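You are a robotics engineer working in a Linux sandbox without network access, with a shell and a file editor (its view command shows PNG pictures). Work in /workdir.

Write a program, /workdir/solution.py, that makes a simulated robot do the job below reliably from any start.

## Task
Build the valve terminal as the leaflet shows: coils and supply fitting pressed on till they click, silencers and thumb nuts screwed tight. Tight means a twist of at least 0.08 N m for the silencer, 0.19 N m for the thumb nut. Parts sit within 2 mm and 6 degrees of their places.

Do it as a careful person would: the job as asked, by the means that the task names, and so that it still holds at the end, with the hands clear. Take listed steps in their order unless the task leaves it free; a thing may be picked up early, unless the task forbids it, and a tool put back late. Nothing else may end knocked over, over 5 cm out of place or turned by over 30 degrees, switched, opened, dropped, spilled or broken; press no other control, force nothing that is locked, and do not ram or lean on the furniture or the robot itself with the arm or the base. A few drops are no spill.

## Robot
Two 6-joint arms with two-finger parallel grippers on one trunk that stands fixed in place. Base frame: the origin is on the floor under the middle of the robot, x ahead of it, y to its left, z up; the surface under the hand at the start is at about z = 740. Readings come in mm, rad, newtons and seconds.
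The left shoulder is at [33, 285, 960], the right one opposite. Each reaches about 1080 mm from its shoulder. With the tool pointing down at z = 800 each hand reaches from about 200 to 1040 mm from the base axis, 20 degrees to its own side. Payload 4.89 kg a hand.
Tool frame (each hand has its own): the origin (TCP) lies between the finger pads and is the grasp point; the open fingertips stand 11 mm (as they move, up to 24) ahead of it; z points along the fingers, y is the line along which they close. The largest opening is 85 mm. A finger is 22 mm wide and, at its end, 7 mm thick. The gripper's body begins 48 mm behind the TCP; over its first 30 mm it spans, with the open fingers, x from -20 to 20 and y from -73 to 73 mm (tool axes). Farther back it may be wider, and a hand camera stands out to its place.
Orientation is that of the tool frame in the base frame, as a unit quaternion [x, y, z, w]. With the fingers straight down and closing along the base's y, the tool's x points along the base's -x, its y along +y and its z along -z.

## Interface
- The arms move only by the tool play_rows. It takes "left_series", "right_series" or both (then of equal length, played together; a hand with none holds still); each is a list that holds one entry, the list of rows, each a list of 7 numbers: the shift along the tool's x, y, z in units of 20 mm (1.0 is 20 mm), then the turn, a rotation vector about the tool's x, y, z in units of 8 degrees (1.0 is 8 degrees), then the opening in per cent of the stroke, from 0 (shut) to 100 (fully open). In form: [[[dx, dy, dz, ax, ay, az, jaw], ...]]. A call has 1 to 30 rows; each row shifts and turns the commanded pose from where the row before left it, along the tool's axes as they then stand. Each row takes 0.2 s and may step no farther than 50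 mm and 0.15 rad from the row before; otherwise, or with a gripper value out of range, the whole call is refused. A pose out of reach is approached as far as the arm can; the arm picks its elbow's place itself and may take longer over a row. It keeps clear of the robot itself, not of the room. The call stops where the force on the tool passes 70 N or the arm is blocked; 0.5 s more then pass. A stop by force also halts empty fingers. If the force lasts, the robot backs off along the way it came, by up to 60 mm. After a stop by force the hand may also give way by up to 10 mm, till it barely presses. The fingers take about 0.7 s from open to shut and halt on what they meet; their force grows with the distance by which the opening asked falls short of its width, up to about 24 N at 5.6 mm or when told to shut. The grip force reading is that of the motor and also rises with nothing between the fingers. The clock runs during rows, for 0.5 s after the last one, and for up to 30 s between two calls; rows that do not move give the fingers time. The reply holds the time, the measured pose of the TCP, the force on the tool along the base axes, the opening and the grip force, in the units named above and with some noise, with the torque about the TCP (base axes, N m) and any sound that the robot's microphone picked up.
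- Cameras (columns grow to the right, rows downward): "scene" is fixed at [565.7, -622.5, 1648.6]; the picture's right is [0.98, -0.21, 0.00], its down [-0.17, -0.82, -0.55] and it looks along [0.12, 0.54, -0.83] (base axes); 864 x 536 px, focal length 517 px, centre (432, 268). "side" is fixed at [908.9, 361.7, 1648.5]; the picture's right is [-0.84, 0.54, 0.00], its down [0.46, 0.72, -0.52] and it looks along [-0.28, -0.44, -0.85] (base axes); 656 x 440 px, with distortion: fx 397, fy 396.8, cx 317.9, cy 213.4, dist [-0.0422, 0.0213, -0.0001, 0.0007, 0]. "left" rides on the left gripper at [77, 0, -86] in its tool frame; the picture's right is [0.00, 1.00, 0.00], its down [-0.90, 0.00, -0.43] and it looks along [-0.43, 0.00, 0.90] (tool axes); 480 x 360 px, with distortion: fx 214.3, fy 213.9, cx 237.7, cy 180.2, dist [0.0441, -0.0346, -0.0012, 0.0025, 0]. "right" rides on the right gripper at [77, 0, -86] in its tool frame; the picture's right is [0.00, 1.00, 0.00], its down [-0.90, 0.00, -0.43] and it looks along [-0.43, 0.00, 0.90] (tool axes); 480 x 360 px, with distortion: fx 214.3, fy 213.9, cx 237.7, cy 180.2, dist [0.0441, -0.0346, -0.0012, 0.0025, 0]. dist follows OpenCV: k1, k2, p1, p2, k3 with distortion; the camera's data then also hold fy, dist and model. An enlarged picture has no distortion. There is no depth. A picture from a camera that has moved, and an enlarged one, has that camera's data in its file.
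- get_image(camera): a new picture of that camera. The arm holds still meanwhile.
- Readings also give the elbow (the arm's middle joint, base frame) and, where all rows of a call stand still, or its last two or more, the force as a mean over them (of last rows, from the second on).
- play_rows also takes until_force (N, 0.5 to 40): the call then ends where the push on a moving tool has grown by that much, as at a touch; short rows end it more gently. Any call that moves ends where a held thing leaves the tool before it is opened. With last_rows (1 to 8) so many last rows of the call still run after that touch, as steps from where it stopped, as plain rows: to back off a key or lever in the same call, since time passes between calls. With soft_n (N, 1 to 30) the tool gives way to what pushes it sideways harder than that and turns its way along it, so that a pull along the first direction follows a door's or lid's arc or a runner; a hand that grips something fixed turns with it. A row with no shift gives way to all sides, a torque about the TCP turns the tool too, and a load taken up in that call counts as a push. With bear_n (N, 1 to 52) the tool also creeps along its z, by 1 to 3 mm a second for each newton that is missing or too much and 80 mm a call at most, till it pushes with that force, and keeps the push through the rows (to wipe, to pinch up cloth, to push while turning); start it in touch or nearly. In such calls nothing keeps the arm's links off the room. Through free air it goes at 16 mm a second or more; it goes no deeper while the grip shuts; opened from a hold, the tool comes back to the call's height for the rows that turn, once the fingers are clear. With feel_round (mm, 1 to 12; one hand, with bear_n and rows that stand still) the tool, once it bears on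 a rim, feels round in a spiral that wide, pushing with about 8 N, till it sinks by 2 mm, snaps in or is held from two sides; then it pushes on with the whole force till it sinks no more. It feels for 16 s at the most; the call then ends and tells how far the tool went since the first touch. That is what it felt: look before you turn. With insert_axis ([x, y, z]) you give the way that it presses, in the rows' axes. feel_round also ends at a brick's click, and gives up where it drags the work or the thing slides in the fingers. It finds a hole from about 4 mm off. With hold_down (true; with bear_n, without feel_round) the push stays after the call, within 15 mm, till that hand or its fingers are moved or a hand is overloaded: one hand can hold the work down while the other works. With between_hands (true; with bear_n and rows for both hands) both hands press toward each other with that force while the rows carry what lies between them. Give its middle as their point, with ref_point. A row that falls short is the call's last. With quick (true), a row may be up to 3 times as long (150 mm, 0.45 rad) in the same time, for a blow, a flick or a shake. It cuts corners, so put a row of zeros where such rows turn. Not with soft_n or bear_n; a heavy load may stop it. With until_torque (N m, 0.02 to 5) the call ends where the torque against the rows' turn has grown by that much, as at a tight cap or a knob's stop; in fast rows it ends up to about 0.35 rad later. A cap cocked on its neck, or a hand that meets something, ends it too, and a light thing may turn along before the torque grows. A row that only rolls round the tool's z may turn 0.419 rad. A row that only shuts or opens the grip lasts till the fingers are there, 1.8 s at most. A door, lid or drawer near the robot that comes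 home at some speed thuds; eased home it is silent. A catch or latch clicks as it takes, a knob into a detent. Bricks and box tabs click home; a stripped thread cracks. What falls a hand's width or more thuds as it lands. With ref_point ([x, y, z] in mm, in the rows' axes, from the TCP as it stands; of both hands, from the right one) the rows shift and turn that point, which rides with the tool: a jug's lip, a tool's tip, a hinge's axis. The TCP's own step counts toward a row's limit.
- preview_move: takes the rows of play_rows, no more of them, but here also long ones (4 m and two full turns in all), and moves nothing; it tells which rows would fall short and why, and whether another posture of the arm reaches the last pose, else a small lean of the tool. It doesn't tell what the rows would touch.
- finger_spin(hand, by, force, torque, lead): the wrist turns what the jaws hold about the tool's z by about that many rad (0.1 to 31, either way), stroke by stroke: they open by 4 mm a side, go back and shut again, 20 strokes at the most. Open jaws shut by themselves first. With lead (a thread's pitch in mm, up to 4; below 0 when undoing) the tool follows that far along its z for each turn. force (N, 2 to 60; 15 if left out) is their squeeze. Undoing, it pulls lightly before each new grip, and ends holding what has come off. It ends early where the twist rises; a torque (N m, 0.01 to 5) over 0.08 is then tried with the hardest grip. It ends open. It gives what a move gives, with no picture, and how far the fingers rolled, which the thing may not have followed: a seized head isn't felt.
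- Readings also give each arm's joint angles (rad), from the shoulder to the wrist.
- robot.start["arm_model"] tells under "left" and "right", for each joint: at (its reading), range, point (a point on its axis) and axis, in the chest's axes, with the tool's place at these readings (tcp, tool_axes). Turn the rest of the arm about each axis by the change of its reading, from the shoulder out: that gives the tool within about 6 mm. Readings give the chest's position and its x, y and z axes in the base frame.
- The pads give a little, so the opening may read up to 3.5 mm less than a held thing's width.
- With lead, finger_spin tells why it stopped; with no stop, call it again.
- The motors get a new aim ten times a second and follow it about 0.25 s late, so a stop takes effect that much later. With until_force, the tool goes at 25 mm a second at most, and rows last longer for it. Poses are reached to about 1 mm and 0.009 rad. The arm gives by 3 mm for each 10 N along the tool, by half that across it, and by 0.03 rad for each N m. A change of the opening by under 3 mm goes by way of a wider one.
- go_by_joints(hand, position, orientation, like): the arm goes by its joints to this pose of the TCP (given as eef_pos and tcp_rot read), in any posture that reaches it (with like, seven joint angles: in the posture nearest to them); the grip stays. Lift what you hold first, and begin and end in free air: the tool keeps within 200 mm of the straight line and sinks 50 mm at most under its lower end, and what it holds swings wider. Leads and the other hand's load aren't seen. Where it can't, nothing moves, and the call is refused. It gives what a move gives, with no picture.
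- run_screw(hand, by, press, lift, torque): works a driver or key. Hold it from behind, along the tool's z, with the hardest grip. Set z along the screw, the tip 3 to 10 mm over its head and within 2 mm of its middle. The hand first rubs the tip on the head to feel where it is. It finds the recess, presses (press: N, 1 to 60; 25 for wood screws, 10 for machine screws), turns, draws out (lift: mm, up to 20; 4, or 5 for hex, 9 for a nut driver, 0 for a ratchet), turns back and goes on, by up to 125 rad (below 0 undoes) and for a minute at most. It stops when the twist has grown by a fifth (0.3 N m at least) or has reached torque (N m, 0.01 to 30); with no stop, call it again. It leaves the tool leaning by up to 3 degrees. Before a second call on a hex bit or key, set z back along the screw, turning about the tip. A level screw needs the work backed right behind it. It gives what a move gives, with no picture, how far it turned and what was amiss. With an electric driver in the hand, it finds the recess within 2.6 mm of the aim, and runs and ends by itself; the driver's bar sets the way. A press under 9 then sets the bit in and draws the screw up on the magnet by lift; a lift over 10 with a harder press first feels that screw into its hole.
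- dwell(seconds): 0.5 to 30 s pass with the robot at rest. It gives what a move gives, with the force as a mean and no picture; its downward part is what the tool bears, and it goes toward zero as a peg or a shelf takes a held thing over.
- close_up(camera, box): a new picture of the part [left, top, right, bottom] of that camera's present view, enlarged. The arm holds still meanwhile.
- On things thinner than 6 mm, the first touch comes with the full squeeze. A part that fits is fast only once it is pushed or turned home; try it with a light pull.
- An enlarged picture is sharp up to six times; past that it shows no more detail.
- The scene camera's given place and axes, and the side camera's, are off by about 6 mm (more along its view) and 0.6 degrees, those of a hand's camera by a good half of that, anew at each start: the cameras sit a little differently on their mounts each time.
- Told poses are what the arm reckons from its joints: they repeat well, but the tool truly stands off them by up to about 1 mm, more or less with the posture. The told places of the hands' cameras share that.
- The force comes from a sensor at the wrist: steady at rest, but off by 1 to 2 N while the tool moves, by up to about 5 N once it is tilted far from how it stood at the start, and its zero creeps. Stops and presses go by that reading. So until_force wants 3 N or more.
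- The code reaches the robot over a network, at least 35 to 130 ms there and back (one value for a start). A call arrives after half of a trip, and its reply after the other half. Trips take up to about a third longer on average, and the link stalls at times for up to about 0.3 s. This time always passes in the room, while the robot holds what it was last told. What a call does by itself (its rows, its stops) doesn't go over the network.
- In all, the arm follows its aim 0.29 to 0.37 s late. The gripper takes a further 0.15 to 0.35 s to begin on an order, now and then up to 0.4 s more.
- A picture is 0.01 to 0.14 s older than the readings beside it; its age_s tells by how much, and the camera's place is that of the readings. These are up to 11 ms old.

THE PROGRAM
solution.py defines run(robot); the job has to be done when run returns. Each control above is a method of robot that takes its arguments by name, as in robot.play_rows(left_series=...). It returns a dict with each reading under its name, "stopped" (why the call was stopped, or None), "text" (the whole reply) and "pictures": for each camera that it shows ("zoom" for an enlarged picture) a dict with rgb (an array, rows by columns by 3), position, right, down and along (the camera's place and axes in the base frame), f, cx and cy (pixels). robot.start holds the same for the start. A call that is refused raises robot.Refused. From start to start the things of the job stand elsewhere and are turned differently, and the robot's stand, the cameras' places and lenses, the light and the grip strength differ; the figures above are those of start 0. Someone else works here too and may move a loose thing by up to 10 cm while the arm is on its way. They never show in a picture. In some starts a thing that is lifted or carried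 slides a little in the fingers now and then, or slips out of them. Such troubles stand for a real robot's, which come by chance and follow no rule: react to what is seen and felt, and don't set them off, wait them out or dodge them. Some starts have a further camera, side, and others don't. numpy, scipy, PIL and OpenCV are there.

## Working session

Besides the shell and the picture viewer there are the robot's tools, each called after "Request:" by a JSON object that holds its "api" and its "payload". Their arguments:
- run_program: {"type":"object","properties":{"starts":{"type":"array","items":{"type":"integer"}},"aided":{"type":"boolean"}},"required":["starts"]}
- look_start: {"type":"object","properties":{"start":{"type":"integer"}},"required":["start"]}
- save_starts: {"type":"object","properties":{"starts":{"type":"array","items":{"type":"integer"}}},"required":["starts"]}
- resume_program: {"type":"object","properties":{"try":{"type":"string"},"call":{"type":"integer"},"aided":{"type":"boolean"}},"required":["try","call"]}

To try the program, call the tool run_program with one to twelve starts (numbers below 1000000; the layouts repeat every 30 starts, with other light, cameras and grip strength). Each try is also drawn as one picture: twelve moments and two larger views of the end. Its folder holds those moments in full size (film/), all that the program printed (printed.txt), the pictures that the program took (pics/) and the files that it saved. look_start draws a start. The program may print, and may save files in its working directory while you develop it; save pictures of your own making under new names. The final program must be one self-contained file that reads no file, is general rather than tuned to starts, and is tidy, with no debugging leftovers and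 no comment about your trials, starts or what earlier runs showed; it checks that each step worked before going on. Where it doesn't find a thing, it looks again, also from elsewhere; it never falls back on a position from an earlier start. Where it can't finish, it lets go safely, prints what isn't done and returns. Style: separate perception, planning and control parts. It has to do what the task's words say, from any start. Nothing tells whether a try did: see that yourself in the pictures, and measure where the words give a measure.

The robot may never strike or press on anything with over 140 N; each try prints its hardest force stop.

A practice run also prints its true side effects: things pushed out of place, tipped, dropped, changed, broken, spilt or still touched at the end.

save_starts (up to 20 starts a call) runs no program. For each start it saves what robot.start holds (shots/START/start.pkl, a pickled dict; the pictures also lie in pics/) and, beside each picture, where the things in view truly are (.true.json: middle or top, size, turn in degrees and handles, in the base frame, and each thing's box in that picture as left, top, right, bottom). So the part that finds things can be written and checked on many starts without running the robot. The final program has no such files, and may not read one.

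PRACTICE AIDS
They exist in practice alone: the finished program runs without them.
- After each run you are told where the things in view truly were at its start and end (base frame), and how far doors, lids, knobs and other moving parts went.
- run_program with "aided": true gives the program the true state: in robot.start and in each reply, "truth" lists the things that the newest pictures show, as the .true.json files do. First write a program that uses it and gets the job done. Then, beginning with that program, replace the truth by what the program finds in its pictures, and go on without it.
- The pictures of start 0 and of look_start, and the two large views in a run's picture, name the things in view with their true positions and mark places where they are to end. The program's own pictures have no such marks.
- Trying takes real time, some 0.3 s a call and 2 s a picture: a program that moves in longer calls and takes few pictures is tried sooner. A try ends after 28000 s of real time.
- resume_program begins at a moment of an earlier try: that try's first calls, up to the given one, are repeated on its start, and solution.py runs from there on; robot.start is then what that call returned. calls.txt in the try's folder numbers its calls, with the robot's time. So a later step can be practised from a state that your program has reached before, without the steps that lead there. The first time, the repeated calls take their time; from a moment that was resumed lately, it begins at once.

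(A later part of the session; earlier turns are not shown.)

Request:
{"api": "run_program", "payload": {"starts": [170,171,172,173,174,175,176,177,178,179,180,181]}}

```text
start 170: the program ran to its end; ended at 1353 s after 456 calls; force stops 0; side effects: none; picture: runs/028_start170/film.png
truly, at the start (base frame, mm): seal plate middle [598.0, 345.0, 753.0], turned -90.0 degrees; blue valve middle [829.0, 89.0, 760.0], turned 161.0 degrees; seal plate middle [598.0, 295.0, 753.0], turned -90.0 degrees; red valve middle [521.0, 286.0, 760.0], turned 178.0 degrees; seal plate middle [598.0, 245.0, 753.0], turned -90.0 degrees; gold valve middle [559.0, 421.0, 760.0], turned 67.0 degrees; seal plate middle [598.0, 195.0, 753.0], turned -90.0 degrees; blue valve middle [760.0, 353.0, 760.0], turned 4.0 degrees; clamp bar middle [583.0, -5.0, 754.0], turned -90.0 degrees; solenoid coil middle [665.0, -268.0, 754.0], turned -63.0 degrees; solenoid coil middle [650.0, -94.0, 754.0], turned -3.0 degrees; solenoid coil middle [851.0, -8.0, 754.0], turned 40.0 degrees; solenoid coil middle [533.0, -273.0, 754.0], turned -145.0 degrees; silencer middle [832.0, -178.0, 761.0], turned 169.0 degrees; thumb nut middle [705.0, -359.0, 747.0], turned 134.0 degrees; silencer middle [864.0, -313.0, 761.0], turned 106.0 degrees
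truly, at the end (base frame, mm): seal plate middle [722.0, -24.0, 766.0], turned -90.0 degrees; blue valve middle [736.0, 52.0, 789.0], turned -89.0 degrees; seal plate middle [722.0, -62.0, 766.0], turned -90.0 degrees; red valve middle [736.0, 14.0, 789.0], turned -89.0 degrees; seal plate middle [722.0, 14.0, 766.0], turned -90.0 degrees; gold valve middle [736.0, -24.0, 789.0], turned -90.0 degrees; seal plate middle [722.0, 52.0, 766.0], turned -90.0 degrees; blue valve middle [736.0, -63.0, 789.0], turned -90.0 degrees; clamp bar middle [720.0, -4.0, 802.0], turned -90.0 degrees; solenoid coil middle [768.0, 53.0, 797.0], turned -90.0 degrees; solenoid coil middle [768.0, 15.0, 797.0], turned -89.0 degrees; solenoid coil middle [768.0, -63.0, 797.0], turned -90.0 degrees; solenoid coil middle [768.0, -24.0, 797.0], turned -90.0 degrees; silencer middle [750.0, 132.0, 785.0], turned 137.0 degrees; thumb nut middle [720.0, -105.0, 812.0], turned 95.0 degrees; silencer middle [750.0, -142.0, 785.0], turned 99.0 degrees
The valve terminal is built.

start 171: the program ran to its end; ended at 1327 s after 457 calls; force stops 0; side effects: none; picture: runs/028_start171/film.png
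truly, at the start (base frame, mm): seal plate middle [596.0, 370.0, 744.0], turned -98.0 degrees; blue valve middle [752.0, -55.0, 760.0], turned 179.0 degrees; seal plate middle [672.0, 219.0, 742.0], turned -87.0 degrees; red valve middle [694.0, 342.0, 760.0], turned 163.0 degrees; seal plate middle [543.0, 283.0, 753.0], turned -91.0 degrees; gold valve middle [787.0, 85.0, 760.0], turned -33.0 degrees; seal plate middle [599.0, 150.0, 742.0], turned -56.0 degrees; blue valve middle [769.0, 242.0, 760.0], turned -26.0 degrees; clamp bar middle [525.0, -21.0, 754.0], turned -81.0 degrees; solenoid coil middle [751.0, -346.0, 754.0], turned 82.0 degrees; solenoid coil middle [611.0, -237.0, 754.0], turned 113.0 degrees; solenoid coil middle [591.0, -101.0, 754.0], turned -152.0 degrees; solenoid coil middle [917.0, -270.0, 754.0], turned -72.0 degrees; silencer middle [669.0, -209.0, 761.0], turned 19.0 degrees; thumb nut middle [689.0, -282.0, 747.0], turned 119.0 degrees; silencer middle [749.0, -249.0, 761.0], turned 112.0 degrees
truly, at the end (base frame, mm): seal plate middle [672.0, -62.0, 766.0], turned -90.0 degrees; blue valve middle [687.0, 52.0, 789.0], turned -90.0 degrees; seal plate middle [672.0, 13.0, 766.0], turned -90.0 degrees; red valve middle [687.0, 13.0, 789.0], turned -90.0 degrees; seal plate middle [672.0, -24.0, 766.0], turned -89.0 degrees; gold valve middle [687.0, -24.0, 789.0], turned -90.0 degrees; seal plate middle [672.0, 52.0, 766.0], turned -90.0 degrees; blue valve middle [686.0, -62.0, 789.0], turned -91.0 degrees; clamp bar middle [670.0, -5.0, 802.0], turned -90.0 degrees; solenoid coil middle [719.0, -24.0, 797.0], turned -90.0 degrees; solenoid coil middle [718.0, -63.0, 797.0], turned -90.0 degrees; solenoid coil middle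 [719.0, 52.0, 797.0], turned -90.0 degrees; solenoid coil middle [719.0, 13.0, 797.0], turned -90.0 degrees; silencer middle [700.0, 132.0, 785.0], turned -21.0 degrees; thumb nut middle [670.0, -105.0, 812.0], turned 45.0 degrees; silencer middle [700.0, -142.0, 785.0], turned 125.0 degrees
The valve terminal is built.

start 172: the program ran to its end; ended at 1394 s after 474 calls; force stops 0; side effects: none; picture: runs/028_start172/film.png
truly, at the start (base frame, mm): seal plate middle [621.0, 302.0, 752.0], turned -95.0 degrees; blue valve middle [702.0, 190.0, 760.0], turned 35.0 degrees; seal plate middle [578.0, 263.0, 752.0], turned -90.0 degrees; red valve middle [761.0, 341.0, 760.0], turned -178.0 degrees; seal plate middle [637.0, 96.0, 742.0], turned -66.0 degrees; gold valve middle [532.0, 41.0, 760.0], turned -164.0 degrees; seal plate middle [599.0, 172.0, 753.0], turned -94.0 degrees; blue valve middle [786.0, 210.0, 760.0], turned 168.0 degrees; clamp bar middle [643.0, -97.0, 743.0], turned -93.0 degrees; solenoid coil middle [687.0, -399.0, 754.0], turned -13.0 degrees; solenoid coil middle [869.0, -41.0, 754.0], turned 149.0 degrees; solenoid coil middle [675.0, -308.0, 754.0], turned -71.0 degrees; solenoid coil middle [772.0, -327.0, 754.0], turned -20.0 degrees; silencer middle [667.0, -236.0, 761.0], turned 70.0 degrees; thumb nut middle [839.0, -285.0, 747.0], turned -95.0 degrees; silencer middle [828.0, -198.0, 761.0], turned -165.0 degrees
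truly, at the end (base frame, mm): seal plate middle [722.0, -74.0, 766.0], turned -90.0 degrees; blue valve middle [737.0, -112.0, 789.0], turned -90.0 degrees; seal plate middle [722.0, -112.0, 766.0], turned -90.0 degrees; red valve middle [736.0, -36.0, 789.0], turned -89.0 degrees; seal plate middle [722.0, -36.0, 766.0], turned -90.0 degrees; gold valve middle [736.0, -74.0, 789.0], turned -89.0 degrees; seal plate middle [722.0, 2.0, 766.0], turned -90.0 degrees; blue valve middle [736.0, 2.0, 789.0], turned -90.0 degrees; clamp bar middle [720.0, -55.0, 802.0], turned -90.0 degrees; solenoid coil middle [768.0, -73.0, 797.0], turned -89.0 degrees; solenoid coil middle [769.0, -112.0, 797.0], turned -90.0 degrees; solenoid coil middle [768.0, 2.0, 797.0], turned -90.0 degrees; solenoid coil middle [768.0, -35.0, 797.0], turned -89.0 degrees; silencer middle [750.0, -192.0, 785.0], turned 68.0 degrees; thumb nut middle [720.0, 45.0, 812.0], turned -165.0 degrees; silencer middle [750.0, 82.0, 785.0], turned 156.0 degrees
The valve terminal is built.

start 173: the program ran to its end; ended at 1655 s after 585 calls; force stops 0; side effects: none; picture: runs/028_start173/film.png
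truly, at the start (base frame, mm): seal plate middle [832.0, 460.0, 742.0], turned -101.0 degrees; blue valve middle [640.0, 405.0, 760.0], turned -4.0 degrees; seal plate middle [793.0, 378.0, 742.0], turned -128.0 degrees; red valve middle [924.0, 256.0, 760.0], turned 152.0 degrees; seal plate middle [707.0, 237.0, 742.0], turned -97.0 degrees; gold valve middle [625.0, 225.0, 760.0], turned 161.0 degrees; seal plate middle [690.0, 302.0, 753.0], turned -88.0 degrees; blue valve middle [939.0, 56.0, 760.0], turned 7.0 degrees; clamp bar middle [748.0, 18.0, 743.0], turned -85.0 degrees; solenoid coil middle [1061.0, -159.0, 754.0], turned 151.0 degrees; solenoid coil middle [888.0, -26.0, 754.0], turned 76.0 degrees; solenoid coil middle [650.0, -142.0, 754.0], turned -15.0 degrees; solenoid coil middle [777.0, -181.0, 754.0], turned 22.0 degrees; silencer middle [852.0, -284.0, 761.0], turned 157.0 degrees; thumb nut middle [914.0, -127.0, 747.0], turned 27.0 degrees; silencer middle [726.0, -162.0, 761.0], turned 30.0 degrees
truly, at the end (base frame, mm): seal plate middle [822.0, 38.0, 766.0], turned -90.0 degrees; blue valve middle [837.0, 152.0, 789.0], turned -89.0 degrees; seal plate middle [822.0, 152.0, 766.0], turned -90.0 degrees; red valve middle [836.0, 114.0, 789.0], turned -89.0 degrees; seal plate middle [822.0, 114.0, 766.0], turned -90.0 degrees; gold valve middle [837.0, 76.0, 789.0], turned -90.0 degrees; seal plate middle [822.0, 76.0, 766.0], turned -90.0 degrees; blue valve middle [836.0, 38.0, 789.0], turned -90.0 degrees; clamp bar middle [820.0, 95.0, 802.0], turned 90.0 degrees; solenoid coil middle [868.0, 37.0, 797.0], turned -90.0 degrees; solenoid coil middle [868.0, 115.0, 797.0], turned -88.0 degrees; solenoid coil middle [869.0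, 153.0, 797.0], turned -89.0 degrees; solenoid coil middle [869.0, 76.0, 797.0], turned -90.0 degrees; silencer middle [850.0, -42.0, 785.0], turned 123.0 degrees; thumb nut middle [820.0, 195.0, 812.0], turned 23.0 degrees; silencer middle [850.0, 232.0, 785.0], turned 32.0 degrees
Trouble: the silencer slipped out
Trouble: the right hand didn't get to its place (stopped in row 2 (right hand): the held thing left the tool; the commanded pose is now the measured one)
Trouble: the left hand didn't get to its place (stopped in row 14 (left hand): the held thing left the tool; the commanded pose is now the measured one)
Trouble: the left hand didn't get to its place (stopped in row 4 (left hand): the held thing left the tool; the commanded pose is now the measured one)
Trouble: the left hand didn't get to its place (stopped in row 9 (left hand): the held thing left the tool; the commanded pose is now the measured one)
Trouble: the left hand didn't get to its place (stopped in row 13 (left hand): the held thing left the tool; the commanded pose is now the measured one)
Trouble: the fingers missed the coil
The valve terminal is built.

start 174: the program ran to its end; ended at 1371 s after 490 calls; force stops 0; side effects: none; picture: runs/028_start174/film.png
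truly, at the start (base frame, mm): seal plate middle [601.0, 299.0, 753.0], turned -92.0 degrees; blue valve middle [570.0, 370.0, 760.0], turned -54.0 degrees; seal plate middle [601.0, 240.0, 753.0], turned -90.0 degrees; red valve middle [828.0, 330.0, 760.0], turned 36.0 degrees; seal plate middle [694.0, 130.0, 742.0], turned -59.0 degrees; gold valve middle [743.0, 191.0, 760.0], turned 87.0 degrees; seal plate middle [596.0, 186.0, 753.0], turned -96.0 degrees; blue valve middle [856.0, 5.0, 760.0], turned 5.0 degrees; clamp bar middle [583.0, -55.0, 754.0], turned -90.0 degrees; solenoid coil middle [635.0, -129.0, 754.0], turned 70.0 degrees; solenoid coil middle [652.0, -303.0, 754.0], turned -130.0 degrees; solenoid coil middle [660.0, 14.0, 754.0], turned -158.0 degrees; solenoid coil middle [827.0, -160.0, 754.0], turned 94.0 degrees; silencer middle [529.0, 18.0, 761.0], turned 138.0 degrees; thumb nut middle [809.0, -78.0, 747.0], turned 138.0 degrees; silencer middle [522.0, -400.0, 761.0], turned 67.0 degrees
truly, at the end (base frame, mm): seal plate middle [722.0, -112.0, 766.0], turned -90.0 degrees; blue valve middle [736.0, 2.0, 789.0], turned -90.0 degrees; seal plate middle [722.0, -74.0, 766.0], turned -90.0 degrees; red valve middle [737.0, -36.0, 789.0], turned -90.0 degrees; seal plate middle [722.0, 2.0, 766.0], turned -90.0 degrees; gold valve middle [737.0, -74.0, 789.0], turned -90.0 degrees; seal plate middle [722.0, -36.0, 766.0], turned -90.0 degrees; blue valve middle [737.0, -112.0, 789.0], turned -89.0 degrees; clamp bar middle [720.0, -54.0, 802.0], turned -90.0 degrees; solenoid coil middle [769.0, -74.0, 797.0], turned -90.0 degrees; solenoid coil middle [768.0, 2.0, 797.0], turned -90.0 degrees; solenoid coil middle [769.0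, -112.0, 797.0], turned -90.0 degrees; solenoid coil middle [769.0, -36.0, 797.0], turned -90.0 degrees; silencer middle [750.0, 82.0, 785.0], turned 104.0 degrees; thumb nut middle [720.0, -155.0, 812.0], turned 164.0 degrees; silencer middle [750.0, -192.0, 785.0], turned 53.0 degrees
The valve terminal is built.

start 175: the program ran to its end; ended at 1400 s after 449 calls; force stops 0; side effects: none; picture: runs/028_start175/film.png
truly, at the start (base frame, mm): seal plate middle [570.0, 345.0, 742.0], turned -90.0 degrees; blue valve middle [430.0, 372.0, 760.0], turned 11.0 degrees; seal plate middle [568.0, 294.0, 742.0], turned -100.0 degrees; red valve middle [649.0, 209.0, 760.0], turned -106.0 degrees; seal plate middle [521.0, 245.0, 752.0], turned -91.0 degrees; gold valve middle [661.0, 298.0, 760.0], turned 43.0 degrees; seal plate middle [532.0, 126.0, 742.0], turned -105.0 degrees; blue valve middle [741.0, 167.0, 760.0], turned -176.0 degrees; clamp bar middle [459.0, -20.0, 750.0], turned -108.0 degrees; solenoid coil middle [743.0, 13.0, 754.0], turned 58.0 degrees; solenoid coil middle [556.0, -13.0, 754.0], turned -107.0 degrees; solenoid coil middle [696.0, 113.0, 754.0], turned 93.0 degrees; solenoid coil middle [632.0, -346.0, 754.0], turned 131.0 degrees; silencer middle [667.0, -217.0, 761.0], turned -38.0 degrees; thumb nut middle [827.0, -306.0, 747.0], turned -132.0 degrees; silencer middle [531.0, -211.0, 761.0], turned 63.0 degrees
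truly, at the end (base frame, mm): seal plate middle [622.0, -24.0, 766.0], turned -90.0 degrees; blue valve middle [636.0, -62.0, 789.0], turned -90.0 degrees; seal plate middle [622.0, 52.0, 766.0], turned -90.0 degrees; red valve middle [637.0, 14.0, 789.0], turned -90.0 degrees; seal plate middle [622.0, -62.0, 766.0], turned -90.0 degrees; gold valve middle [637.0, -24.0, 789.0], turned -89.0 degrees; seal plate middle [622.0, 14.0, 766.0], turned -90.0 degrees; blue valve middle [637.0, 52.0, 789.0], turned -90.0 degrees; clamp bar middle [620.0, -5.0, 802.0], turned -90.0 degrees; solenoid coil middle [669.0, 14.0, 797.0], turned -89.0 degrees; solenoid coil middle [669.0, 52.0, 797.0], turned -90.0 degrees; solenoid coil middle [668.0, -62.0, 797.0], turned -90.0 degrees; solenoid coil middle [669.0, -23.0, 797.0], turned -89.0 degrees; silencer middle [650.0, -142.0, 785.0], turned -50.0 degrees; thumb nut middle [620.0, -105.0, 812.0], turned -159.0 degrees; silencer middle [650.0, 132.0, 785.0], turned 24.0 degrees
The valve terminal is built.

start 176: the program ran to its end; ended at 1534 s after 520 calls; force stops 0; side effects: none; picture: runs/028_start176/film.png
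truly, at the start (base frame, mm): seal plate middle [696.0, 397.0, 753.0], turned -94.0 degrees; blue valve middle [956.0, 192.0, 760.0], turned 163.0 degrees; seal plate middle [647.0, 332.0, 742.0], turned -88.0 degrees; red valve middle [1004.0, 304.0, 760.0], turned -60.0 degrees; seal plate middle [698.0, 295.0, 753.0], turned -90.0 degrees; gold valve middle [822.0, 296.0, 760.0], turned 95.0 degrees; seal plate middle [699.0, 210.0, 742.0], turned -83.0 degrees; blue valve middle [800.0, 397.0, 760.0], turned -83.0 degrees; clamp bar middle [680.0, 59.0, 754.0], turned -91.0 degrees; solenoid coil middle [913.0, -327.0, 754.0], turned -169.0 degrees; solenoid coil middle [746.0, -66.0, 754.0], turned -149.0 degrees; solenoid coil middle [851.0, -200.0, 754.0], turned -56.0 degrees; solenoid coil middle [814.0, -308.0, 754.0], turned 69.0 degrees; silencer middle [724.0, -123.0, 761.0], turned -111.0 degrees; thumb nut middle [747.0, 69.0, 747.0], turned -119.0 degrees; silencer middle [732.0, -269.0, 761.0], turned 148.0 degrees
truly, at the end (base frame, mm): seal plate middle [822.0, 26.0, 766.0], turned -90.0 degrees; blue valve middle [837.0, -13.0, 789.0], turned -90.0 degrees; seal plate middle [822.0, -12.0, 766.0], turned -90.0 degrees; red valve middle [836.0, 64.0, 789.0], turned -90.0 degrees; seal plate middle [822.0, 64.0, 766.0], turned -90.0 degrees; gold valve middle [836.0, 26.0, 789.0], turned -90.0 degrees; seal plate middle [822.0, 102.0, 766.0], turned -90.0 degrees; blue valve middle [836.0, 102.0, 789.0], turned -89.0 degrees; clamp bar middle [820.0, 45.0, 802.0], turned -90.0 degrees; solenoid coil middle [868.0, 26.0, 797.0], turned -90.0 degrees; solenoid coil middle [868.0, 103.0, 797.0], turned -89.0 degrees; solenoid coil middle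 [868.0, 64.0, 797.0], turned -90.0 degrees; solenoid coil middle [869.0, -13.0, 797.0], turned -90.0 degrees; silencer middle [850.0, 182.0, 785.0], turned -78.0 degrees; thumb nut middle [820.0, 145.0, 812.0], turned -137.0 degrees; silencer middle [850.0, -92.0, 785.0], turned 168.0 degrees
Trouble: the left hand didn't get to its place (stopped in row 20 (left hand): the held thing left the tool; the commanded pose is now the measured one)
Trouble: the left hand didn't get to its place (stopped in row 16 (left hand): the held thing left the tool; the commanded pose is now the measured one)
The valve terminal is built.

start 177: the program ran to its end; ended at 1470 s after 499 calls; force stops 0; side effects: none; picture: runs/028_start177/film.png
truly, at the start (base frame, mm): seal plate middle [751.0, 355.0, 742.0], turned -115.0 degrees; blue valve middle [939.0, 308.0, 760.0], turned -162.0 degrees; seal plate middle [693.0, 289.0, 753.0], turned -83.0 degrees; red valve middle [986.0, 65.0, 760.0], turned 168.0 degrees; seal plate middle [649.0, 241.0, 744.0], turned -102.0 degrees; gold valve middle [996.0, 369.0, 760.0], turned -3.0 degrees; seal plate middle [677.0, 147.0, 742.0], turned -108.0 degrees; blue valve middle [823.0, 241.0, 760.0], turned -37.0 degrees; clamp bar middle [714.0, -18.0, 750.0], turned -72.0 degrees; solenoid coil middle [739.0, -196.0, 754.0], turned -94.0 degrees; solenoid coil middle [824.0, -242.0, 754.0], turned -81.0 degrees; solenoid coil middle [779.0, -312.0, 754.0], turned 114.0 degrees; solenoid coil middle [908.0, 12.0, 754.0], turned -158.0 degrees; silencer middle [781.0, -382.0, 761.0], turned 89.0 degrees; thumb nut middle [720.0, -313.0, 747.0], turned -174.0 degrees; silencer middle [909.0, -121.0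, 761.0], turned 11.0 degrees
truly, at the end (base frame, mm): seal plate middle [822.0, -24.0, 766.0], turned -90.0 degrees; blue valve middle [836.0, -63.0, 789.0], turned -90.0 degrees; seal plate middle [822.0, 52.0, 766.0], turned -90.0 degrees; red valve middle [836.0, 14.0, 789.0], turned -90.0 degrees; seal plate middle [822.0, -62.0, 766.0], turned -91.0 degrees; gold valve middle [837.0, -24.0, 789.0], turned -90.0 degrees; seal plate middle [822.0, 13.0, 766.0], turned -90.0 degrees; blue valve middle [836.0, 52.0, 789.0], turned -89.0 degrees; clamp bar middle [820.0, -6.0, 802.0], turned -90.0 degrees; solenoid coil middle [868.0, 14.0, 797.0], turned -90.0 degrees; solenoid coil middle [869.0, -25.0, 797.0], turned -90.0 degrees; solenoid coil middle [869.0, -63.0, 797.0], turned -90.0 degrees; solenoid coil middle [868.0, 52.0, 797.0], turned -89.0 degrees; silencer middle [850.0, 132.0, 785.0], turned 70.0 degrees; thumb nut middle [820.0, -105.0, 812.0], turned -169.0 degrees; silencer middle [850.0, -142.0, 785.0], turned 28.0 degrees
Trouble: the fingers missed the clamp bar
Trouble: the fingers missed the clamp bar
The valve terminal is built.

start 178: the program ran to its end; ended at 1465 s after 501 calls; force stops 0; side effects: none; picture: runs/028_start178/film.png
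truly, at the start (base frame, mm): seal plate middle [789.0, 429.0, 742.0], turned -90.0 degrees; blue valve middle [725.0, 100.0, 760.0], turned 174.0 degrees; seal plate middle [698.0, 412.0, 753.0], turned -108.0 degrees; red valve middle [930.0, 298.0, 760.0], turned -168.0 degrees; seal plate middle [750.0, 339.0, 742.0], turned -89.0 degrees; gold valve middle [841.0, 330.0, 760.0], turned -143.0 degrees; seal plate middle [690.0, 251.0, 742.0], turned -100.0 degrees; blue valve middle [908.0, 469.0, 760.0], turned -79.0 degrees; clamp bar middle [685.0, 84.0, 754.0], turned -91.0 degrees; solenoid coil middle [750.0, -157.0, 754.0], turned 28.0 degrees; solenoid coil middle [775.0, -98.0, 754.0], turned -179.0 degrees; solenoid coil middle [729.0, -44.0, 754.0], turned 148.0 degrees; solenoid coil middle [768.0, 82.0, 754.0], turned -172.0 degrees; silencer middle [630.0, 18.0, 761.0], turned -79.0 degrees; thumb nut middle [837.0, -172.0, 747.0], turned -153.0 degrees; silencer middle [910.0, -51.0, 761.0], turned 150.0 degrees
truly, at the end (base frame, mm): seal plate middle [822.0, 114.0, 766.0], turned -90.0 degrees; blue valve middle [836.0, 38.0, 789.0], turned -90.0 degrees; seal plate middle [822.0, 152.0, 766.0], turned -90.0 degrees; red valve middle [836.0, 114.0, 789.0], turned -90.0 degrees; seal plate middle [822.0, 38.0, 766.0], turned -90.0 degrees; gold valve middle [836.0, 76.0, 789.0], turned -90.0 degrees; seal plate middle [822.0, 76.0, 766.0], turned -90.0 degrees; blue valve middle [836.0, 152.0, 789.0], turned -89.0 degrees; clamp bar middle [820.0, 94.0, 802.0], turned -90.0 degrees; solenoid coil middle [868.0, 114.0, 797.0], turned -90.0 degrees; solenoid coil middle [868.0, 152.0, 797.0], turned -89.0 degrees; solenoid coil middle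 [868.0, 76.0, 797.0], turned -90.0 degrees; solenoid coil middle [868.0, 38.0, 797.0], turned -90.0 degrees; silencer middle [850.0, 232.0, 785.0], turned -63.0 degrees; thumb nut middle [820.0, 195.0, 812.0], turned -163.0 degrees; silencer middle [850.0, -42.0, 785.0], turned 155.0 degrees
The valve terminal is built.

start 179: the program ran to its end; ended at 1513 s after 519 calls; force stops 0; side effects: none; picture: runs/028_start179/film.png
truly, at the start (base frame, mm): seal plate middle [679.0, 381.0, 742.0], turned -93.0 degrees; blue valve middle [766.0, 231.0, 760.0], turned 4.0 degrees; seal plate middle [677.0, 280.0, 752.0], turned -89.0 degrees; red valve middle [912.0, 152.0, 760.0], turned -19.0 degrees; seal plate middle [732.0, 113.0, 742.0], turned -96.0 degrees; gold valve middle [816.0, 378.0, 760.0], turned 85.0 degrees; seal plate middle [675.0, 226.0, 752.0], turned -97.0 degrees; blue valve middle [933.0, 336.0, 760.0], turned -73.0 degrees; clamp bar middle [646.0, 16.0, 743.0], turned -90.0 degrees; solenoid coil middle [977.0, -299.0, 754.0], turned 6.0 degrees; solenoid coil middle [819.0, -221.0, 754.0], turned -26.0 degrees; solenoid coil middle [718.0, -14.0, 754.0], turned 41.0 degrees; solenoid coil middle [963.0, -237.0, 754.0], turned -78.0 degrees; silencer middle [903.0, -144.0, 761.0], turned 59.0 degrees; thumb nut middle [902.0, 25.0, 747.0], turned 110.0 degrees; silencer middle [745.0, -85.0, 761.0], turned -102.0 degrees
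truly, at the end (base frame, mm): seal plate middle [822.0, -25.0, 766.0], turned -90.0 degrees; blue valve middle [836.0, -62.0, 789.0], turned -90.0 degrees; seal plate middle [822.0, -62.0, 766.0], turned 90.0 degrees; red valve middle [836.0, 14.0, 789.0], turned -89.0 degrees; seal plate middle [822.0, 52.0, 766.0], turned -90.0 degrees; gold valve middle [836.0, -24.0, 789.0], turned -89.0 degrees; seal plate middle [822.0, 14.0, 766.0], turned -90.0 degrees; blue valve middle [836.0, 52.0, 789.0], turned -90.0 degrees; clamp bar middle [820.0, -4.0, 802.0], turned -90.0 degrees; solenoid coil middle [868.0, -62.0, 797.0], turned -90.0 degrees; solenoid coil middle [868.0, 14.0, 797.0], turned -89.0 degrees; solenoid coil middle [868.0, -24.0, 797.0], turned -89.0 degrees; solenoid coil middle [868.0, 52.0, 797.0], turned -90.0 degrees; silencer middle [850.0, -142.0, 785.0], turned 79.0 degrees; thumb nut middle [820.0, 95.0, 812.0], turned 89.0 degrees; silencer middle [850.0, 132.0, 785.0], turned -99.0 degrees
Trouble: the left hand didn't get to its place (stopped in row 14 (left hand): the held thing left the tool; the commanded pose is now the measured one)
The valve terminal is built.

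start 180: the program ran to its end; ended at 1591 s after 531 calls; force stops 0; side effects: none; picture: runs/028_start180/film.png
truly, at the start (base frame, mm): seal plate middle [706.0, 272.0, 742.0], turned -99.0 degrees; blue valve middle [820.0, -70.0, 760.0], turned -10.0 degrees; seal plate middle [590.0, 195.0, 753.0], turned -86.0 degrees; red valve middle [645.0, -60.0, 760.0], turned 27.0 degrees; seal plate middle [642.0, 145.0, 748.0], turned -92.0 degrees; gold valve middle [744.0, 151.0, 760.0], turned -26.0 degrees; seal plate middle [599.0, 62.0, 742.0], turned -91.0 degrees; blue valve middle [903.0, 213.0, 760.0], turned -118.0 degrees; clamp bar middle [576.0, -86.0, 754.0], turned -87.0 degrees; solenoid coil middle [744.0, -366.0, 754.0], turned -59.0 degrees; solenoid coil middle [706.0, -316.0, 754.0], turned 97.0 degrees; solenoid coil middle [815.0, -238.0, 754.0], turned -156.0 degrees; solenoid coil middle [626.0, -169.0, 754.0], turned -150.0 degrees; silencer middle [680.0, -469.0, 761.0], turned 16.0 degrees; thumb nut middle [691.0, -390.0, 747.0], turned 52.0 degrees; silencer middle [536.0, -184.0, 761.0], turned -70.0 degrees
truly, at the end (base frame, mm): seal plate middle [722.0, -162.0, 766.0], turned -90.0 degrees; blue valve middle [736.0, -162.0, 789.0], turned -90.0 degrees; seal plate middle [722.0, -48.0, 766.0], turned -90.0 degrees; red valve middle [737.0, -86.0, 789.0], turned -90.0 degrees; seal plate middle [722.0, -124.0, 766.0], turned -90.0 degrees; gold valve middle [736.0, -124.0, 789.0], turned -90.0 degrees; seal plate middle [722.0, -86.0, 766.0], turned -90.0 degrees; blue valve middle [736.0, -48.0, 789.0], turned -89.0 degrees; clamp bar middle [720.0, -105.0, 802.0], turned -90.0 degrees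; solenoid coil middle [768.0, -47.0, 797.0], turned -89.0 degrees; solenoid coil middle [768.0, -124.0, 797.0], turned -90.0 degrees; solenoid coil middle [769.0, -86.0, 797.0], turned -90.0 degrees; solenoid coil middle [768.0, -162.0, 797.0], turned -90.0 degrees; silencer middle [750.0, 32.0, 785.0], turned 57.0 degrees; thumb nut middle [720.0, -205.0, 812.0], turned -11.0 degrees; silencer middle [750.0, -242.0, 785.0], turned -86.0 degrees
Trouble: the blue valve slipped out
Trouble: the left hand didn't get to its place (stopped in row 1 (left hand): the held thing left the tool; the commanded pose is now the measured one)
Trouble: the left hand didn't get to its place (stopped in row 13 (left hand): the held thing left the tool; the commanded pose is now the measured one)
Trouble: the coil slipped out
Trouble: the right hand didn't get to its place (stopped in row 1 (right hand): the held thing left the tool; the commanded pose is now the measured one)
Trouble: the clamp bar slipped out
Trouble: the right hand didn't get to its place (stopped in row 1 (right hand): the held thing left the tool; the commanded pose is now the measured one)
The valve terminal is built.

start 181: the program ran to its end; ended at 812 s after 271 calls; force stops 0; side effects: none; picture: runs/028_start181/film.png
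truly, at the start (base frame, mm): seal plate middle [583.0, 334.0, 742.0], turned -78.0 degrees; blue valve middle [640.0, -67.0, 760.0], turned 157.0 degrees; seal plate middle [596.0, 255.0, 753.0], turned -100.0 degrees; red valve middle [859.0, 272.0, 760.0], turned -114.0 degrees; seal plate middle [715.0, 198.0, 742.0], turned -72.0 degrees; gold valve middle [834.0, 12.0, 760.0], turned -10.0 degrees; seal plate middle [550.0, 143.0, 744.0], turned -91.0 degrees; blue valve middle [865.0, 180.0, 760.0], turned -121.0 degrees; clamp bar middle [560.0, -64.0, 750.0], turned -104.0 degrees; solenoid coil middle [840.0, -285.0, 754.0], turned 17.0 degrees; solenoid coil middle [540.0, -385.0, 754.0], turned 102.0 degrees; solenoid coil middle [656.0, -356.0, 754.0], turned 100.0 degrees; solenoid coil middle [838.0, -354.0, 754.0], turned -122.0 degrees; silencer middle [747.0, -316.0, 761.0], turned 171.0 degrees; thumb nut middle [826.0, -209.0, 747.0], turned 33.0 degrees; silencer middle [708.0, -297.0, 761.0], turned 121.0 degrees
truly, at the end (base frame, mm): seal plate middle [722.0, 2.0, 766.0], turned -90.0 degrees; blue valve middle [640.0, -67.0, 760.0], turned 157.0 degrees; seal plate middle [669.0, -31.0, 750.0], turned -102.0 degrees; red valve middle [859.0, 272.0, 760.0], turned -114.0 degrees; seal plate middle [722.0, -36.0, 766.0], turned -90.0 degrees; gold valve middle [834.0, 12.0, 760.0], turned -10.0 degrees; seal plate middle [722.0, -74.0, 766.0], turned -90.0 degrees; blue valve middle [865.0, 180.0, 760.0], turned -121.0 degrees; clamp bar middle [560.0, -64.0, 750.0], turned -104.0 degrees; solenoid coil middle [840.0, -285.0, 754.0], turned 17.0 degrees; solenoid coil middle [540.0, -385.0, 754.0], turned 102.0 degrees; solenoid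 coil middle [656.0, -356.0, 754.0], turned 100.0 degrees; solenoid coil middle [838.0, -354.0, 754.0], turned -122.0 degrees; silencer middle [750.0, -192.0, 785.0], turned 167.0 degrees; thumb nut middle [826.0, -209.0, 747.0], turned 33.0 degrees; silencer middle [750.0, 82.0, 785.0], turned 92.0 degrees
Trouble: the left hand didn't get to its place (stopped in row 13 (left hand): the held thing left the tool; the commanded pose is now the measured one)
Trouble: no hand can get at the seal plate
Trouble: no hand can get at the seal plate
Trouble: no hand can get at the seal plate
Trouble: no hand can get at the seal plate
Trouble: no hand can get at the seal plate
Trouble: no hand can get at the seal plate
Trouble: no hand can get at the seal plate
Trouble: no hand can get at the seal plate
Trouble: no hand can get at the seal plate
Trouble: no hand can get at the seal plate
Trouble: no hand can get at the seal plate
Trouble: no hand can get at the seal plate
Trouble: no hand can get at the seal plate
Trouble: no hand can get at the seal plate
Trouble: no hand can get at the seal plate
Trouble: no hand can get at the seal plate
Giving up: too many tries with the seal plate have failed
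Not done: seal plate, blue valve, red valve, gold valve, blue valve, coil, coil, coil, coil, clamp bar, thumb nut, thumb nut.
```

View /workdir/runs/028_start181/film.png

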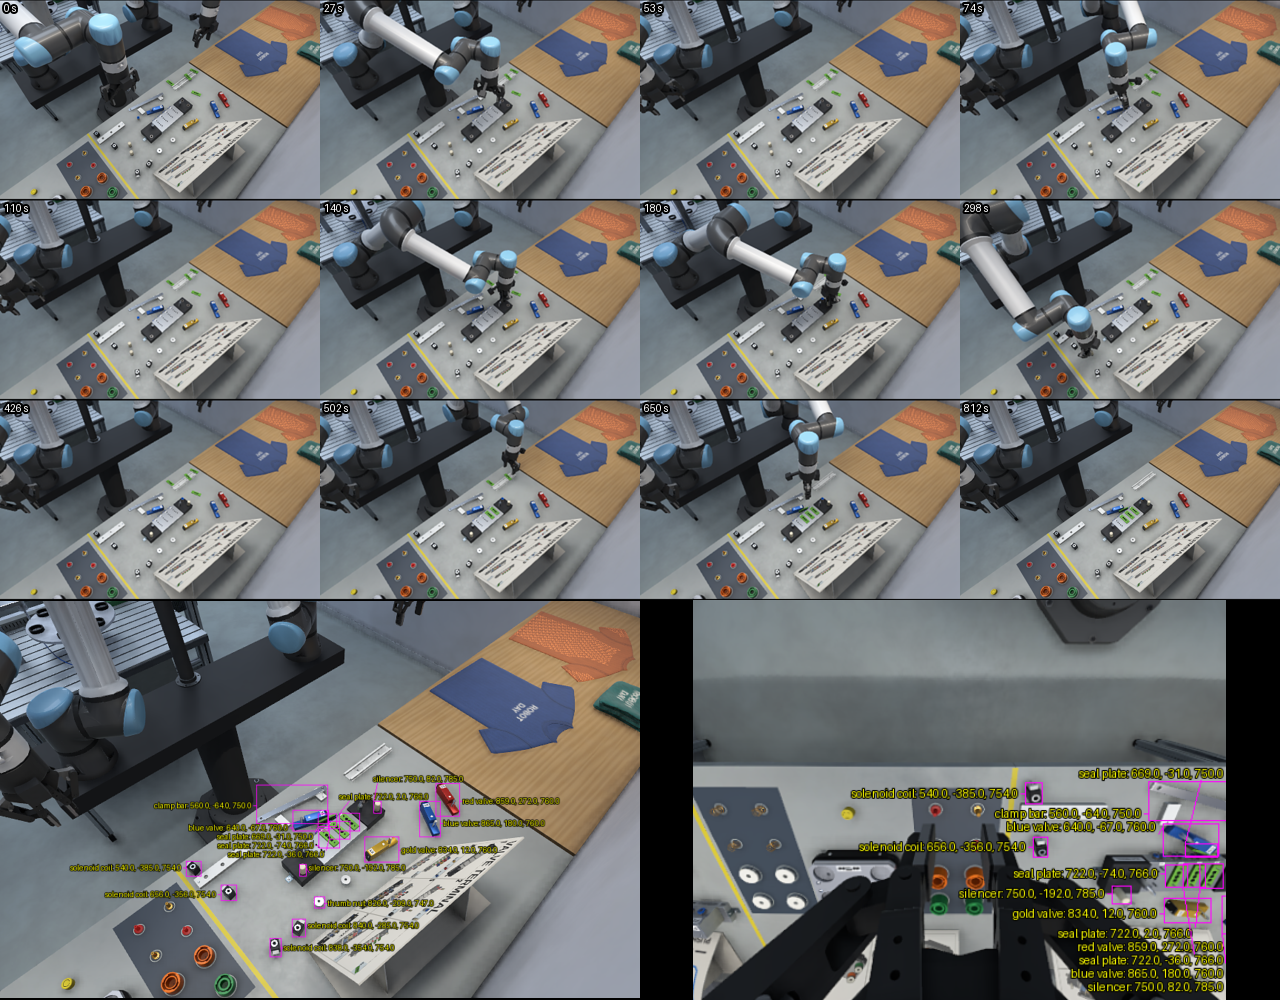

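```bash
cd /workdir; cp solution.py dev/solution_028.py; cp -r dev/src dev/src_028; ls runs/028_start181 runs/028_start181/pics | tail -40; tail -5 dev/mc1.txt; grep -c . dev/mc1.txt; grep -E "LOOP|NONE" dev/mc1.txt | head -20
```

```text
270_zoom.json
270_zoom.png
272_zoom.json
272_zoom.png
274_zoom.json
274_zoom.png
276_zoom.json
276_zoom.png
279_zoom.json
279_zoom.png
281_zoom.json
281_zoom.png
283_zoom.json
283_zoom.png
285_zoom.json
285_zoom.png
287_zoom.json
287_zoom.png
289_zoom.json
289_zoom.png
292_zoom.json
292_zoom.png
294_zoom.json
294_zoom.png
296_zoom.json
296_zoom.png
298_zoom.json
298_zoom.png
300_zoom.json
300_zoom.png
302_zoom.json
302_zoom.png
305_zoom.json
305_zoom.png
307_zoom.json
307_zoom.png
309_zoom.json
309_zoom.png
311_zoom.json
311_zoom.png
0
```

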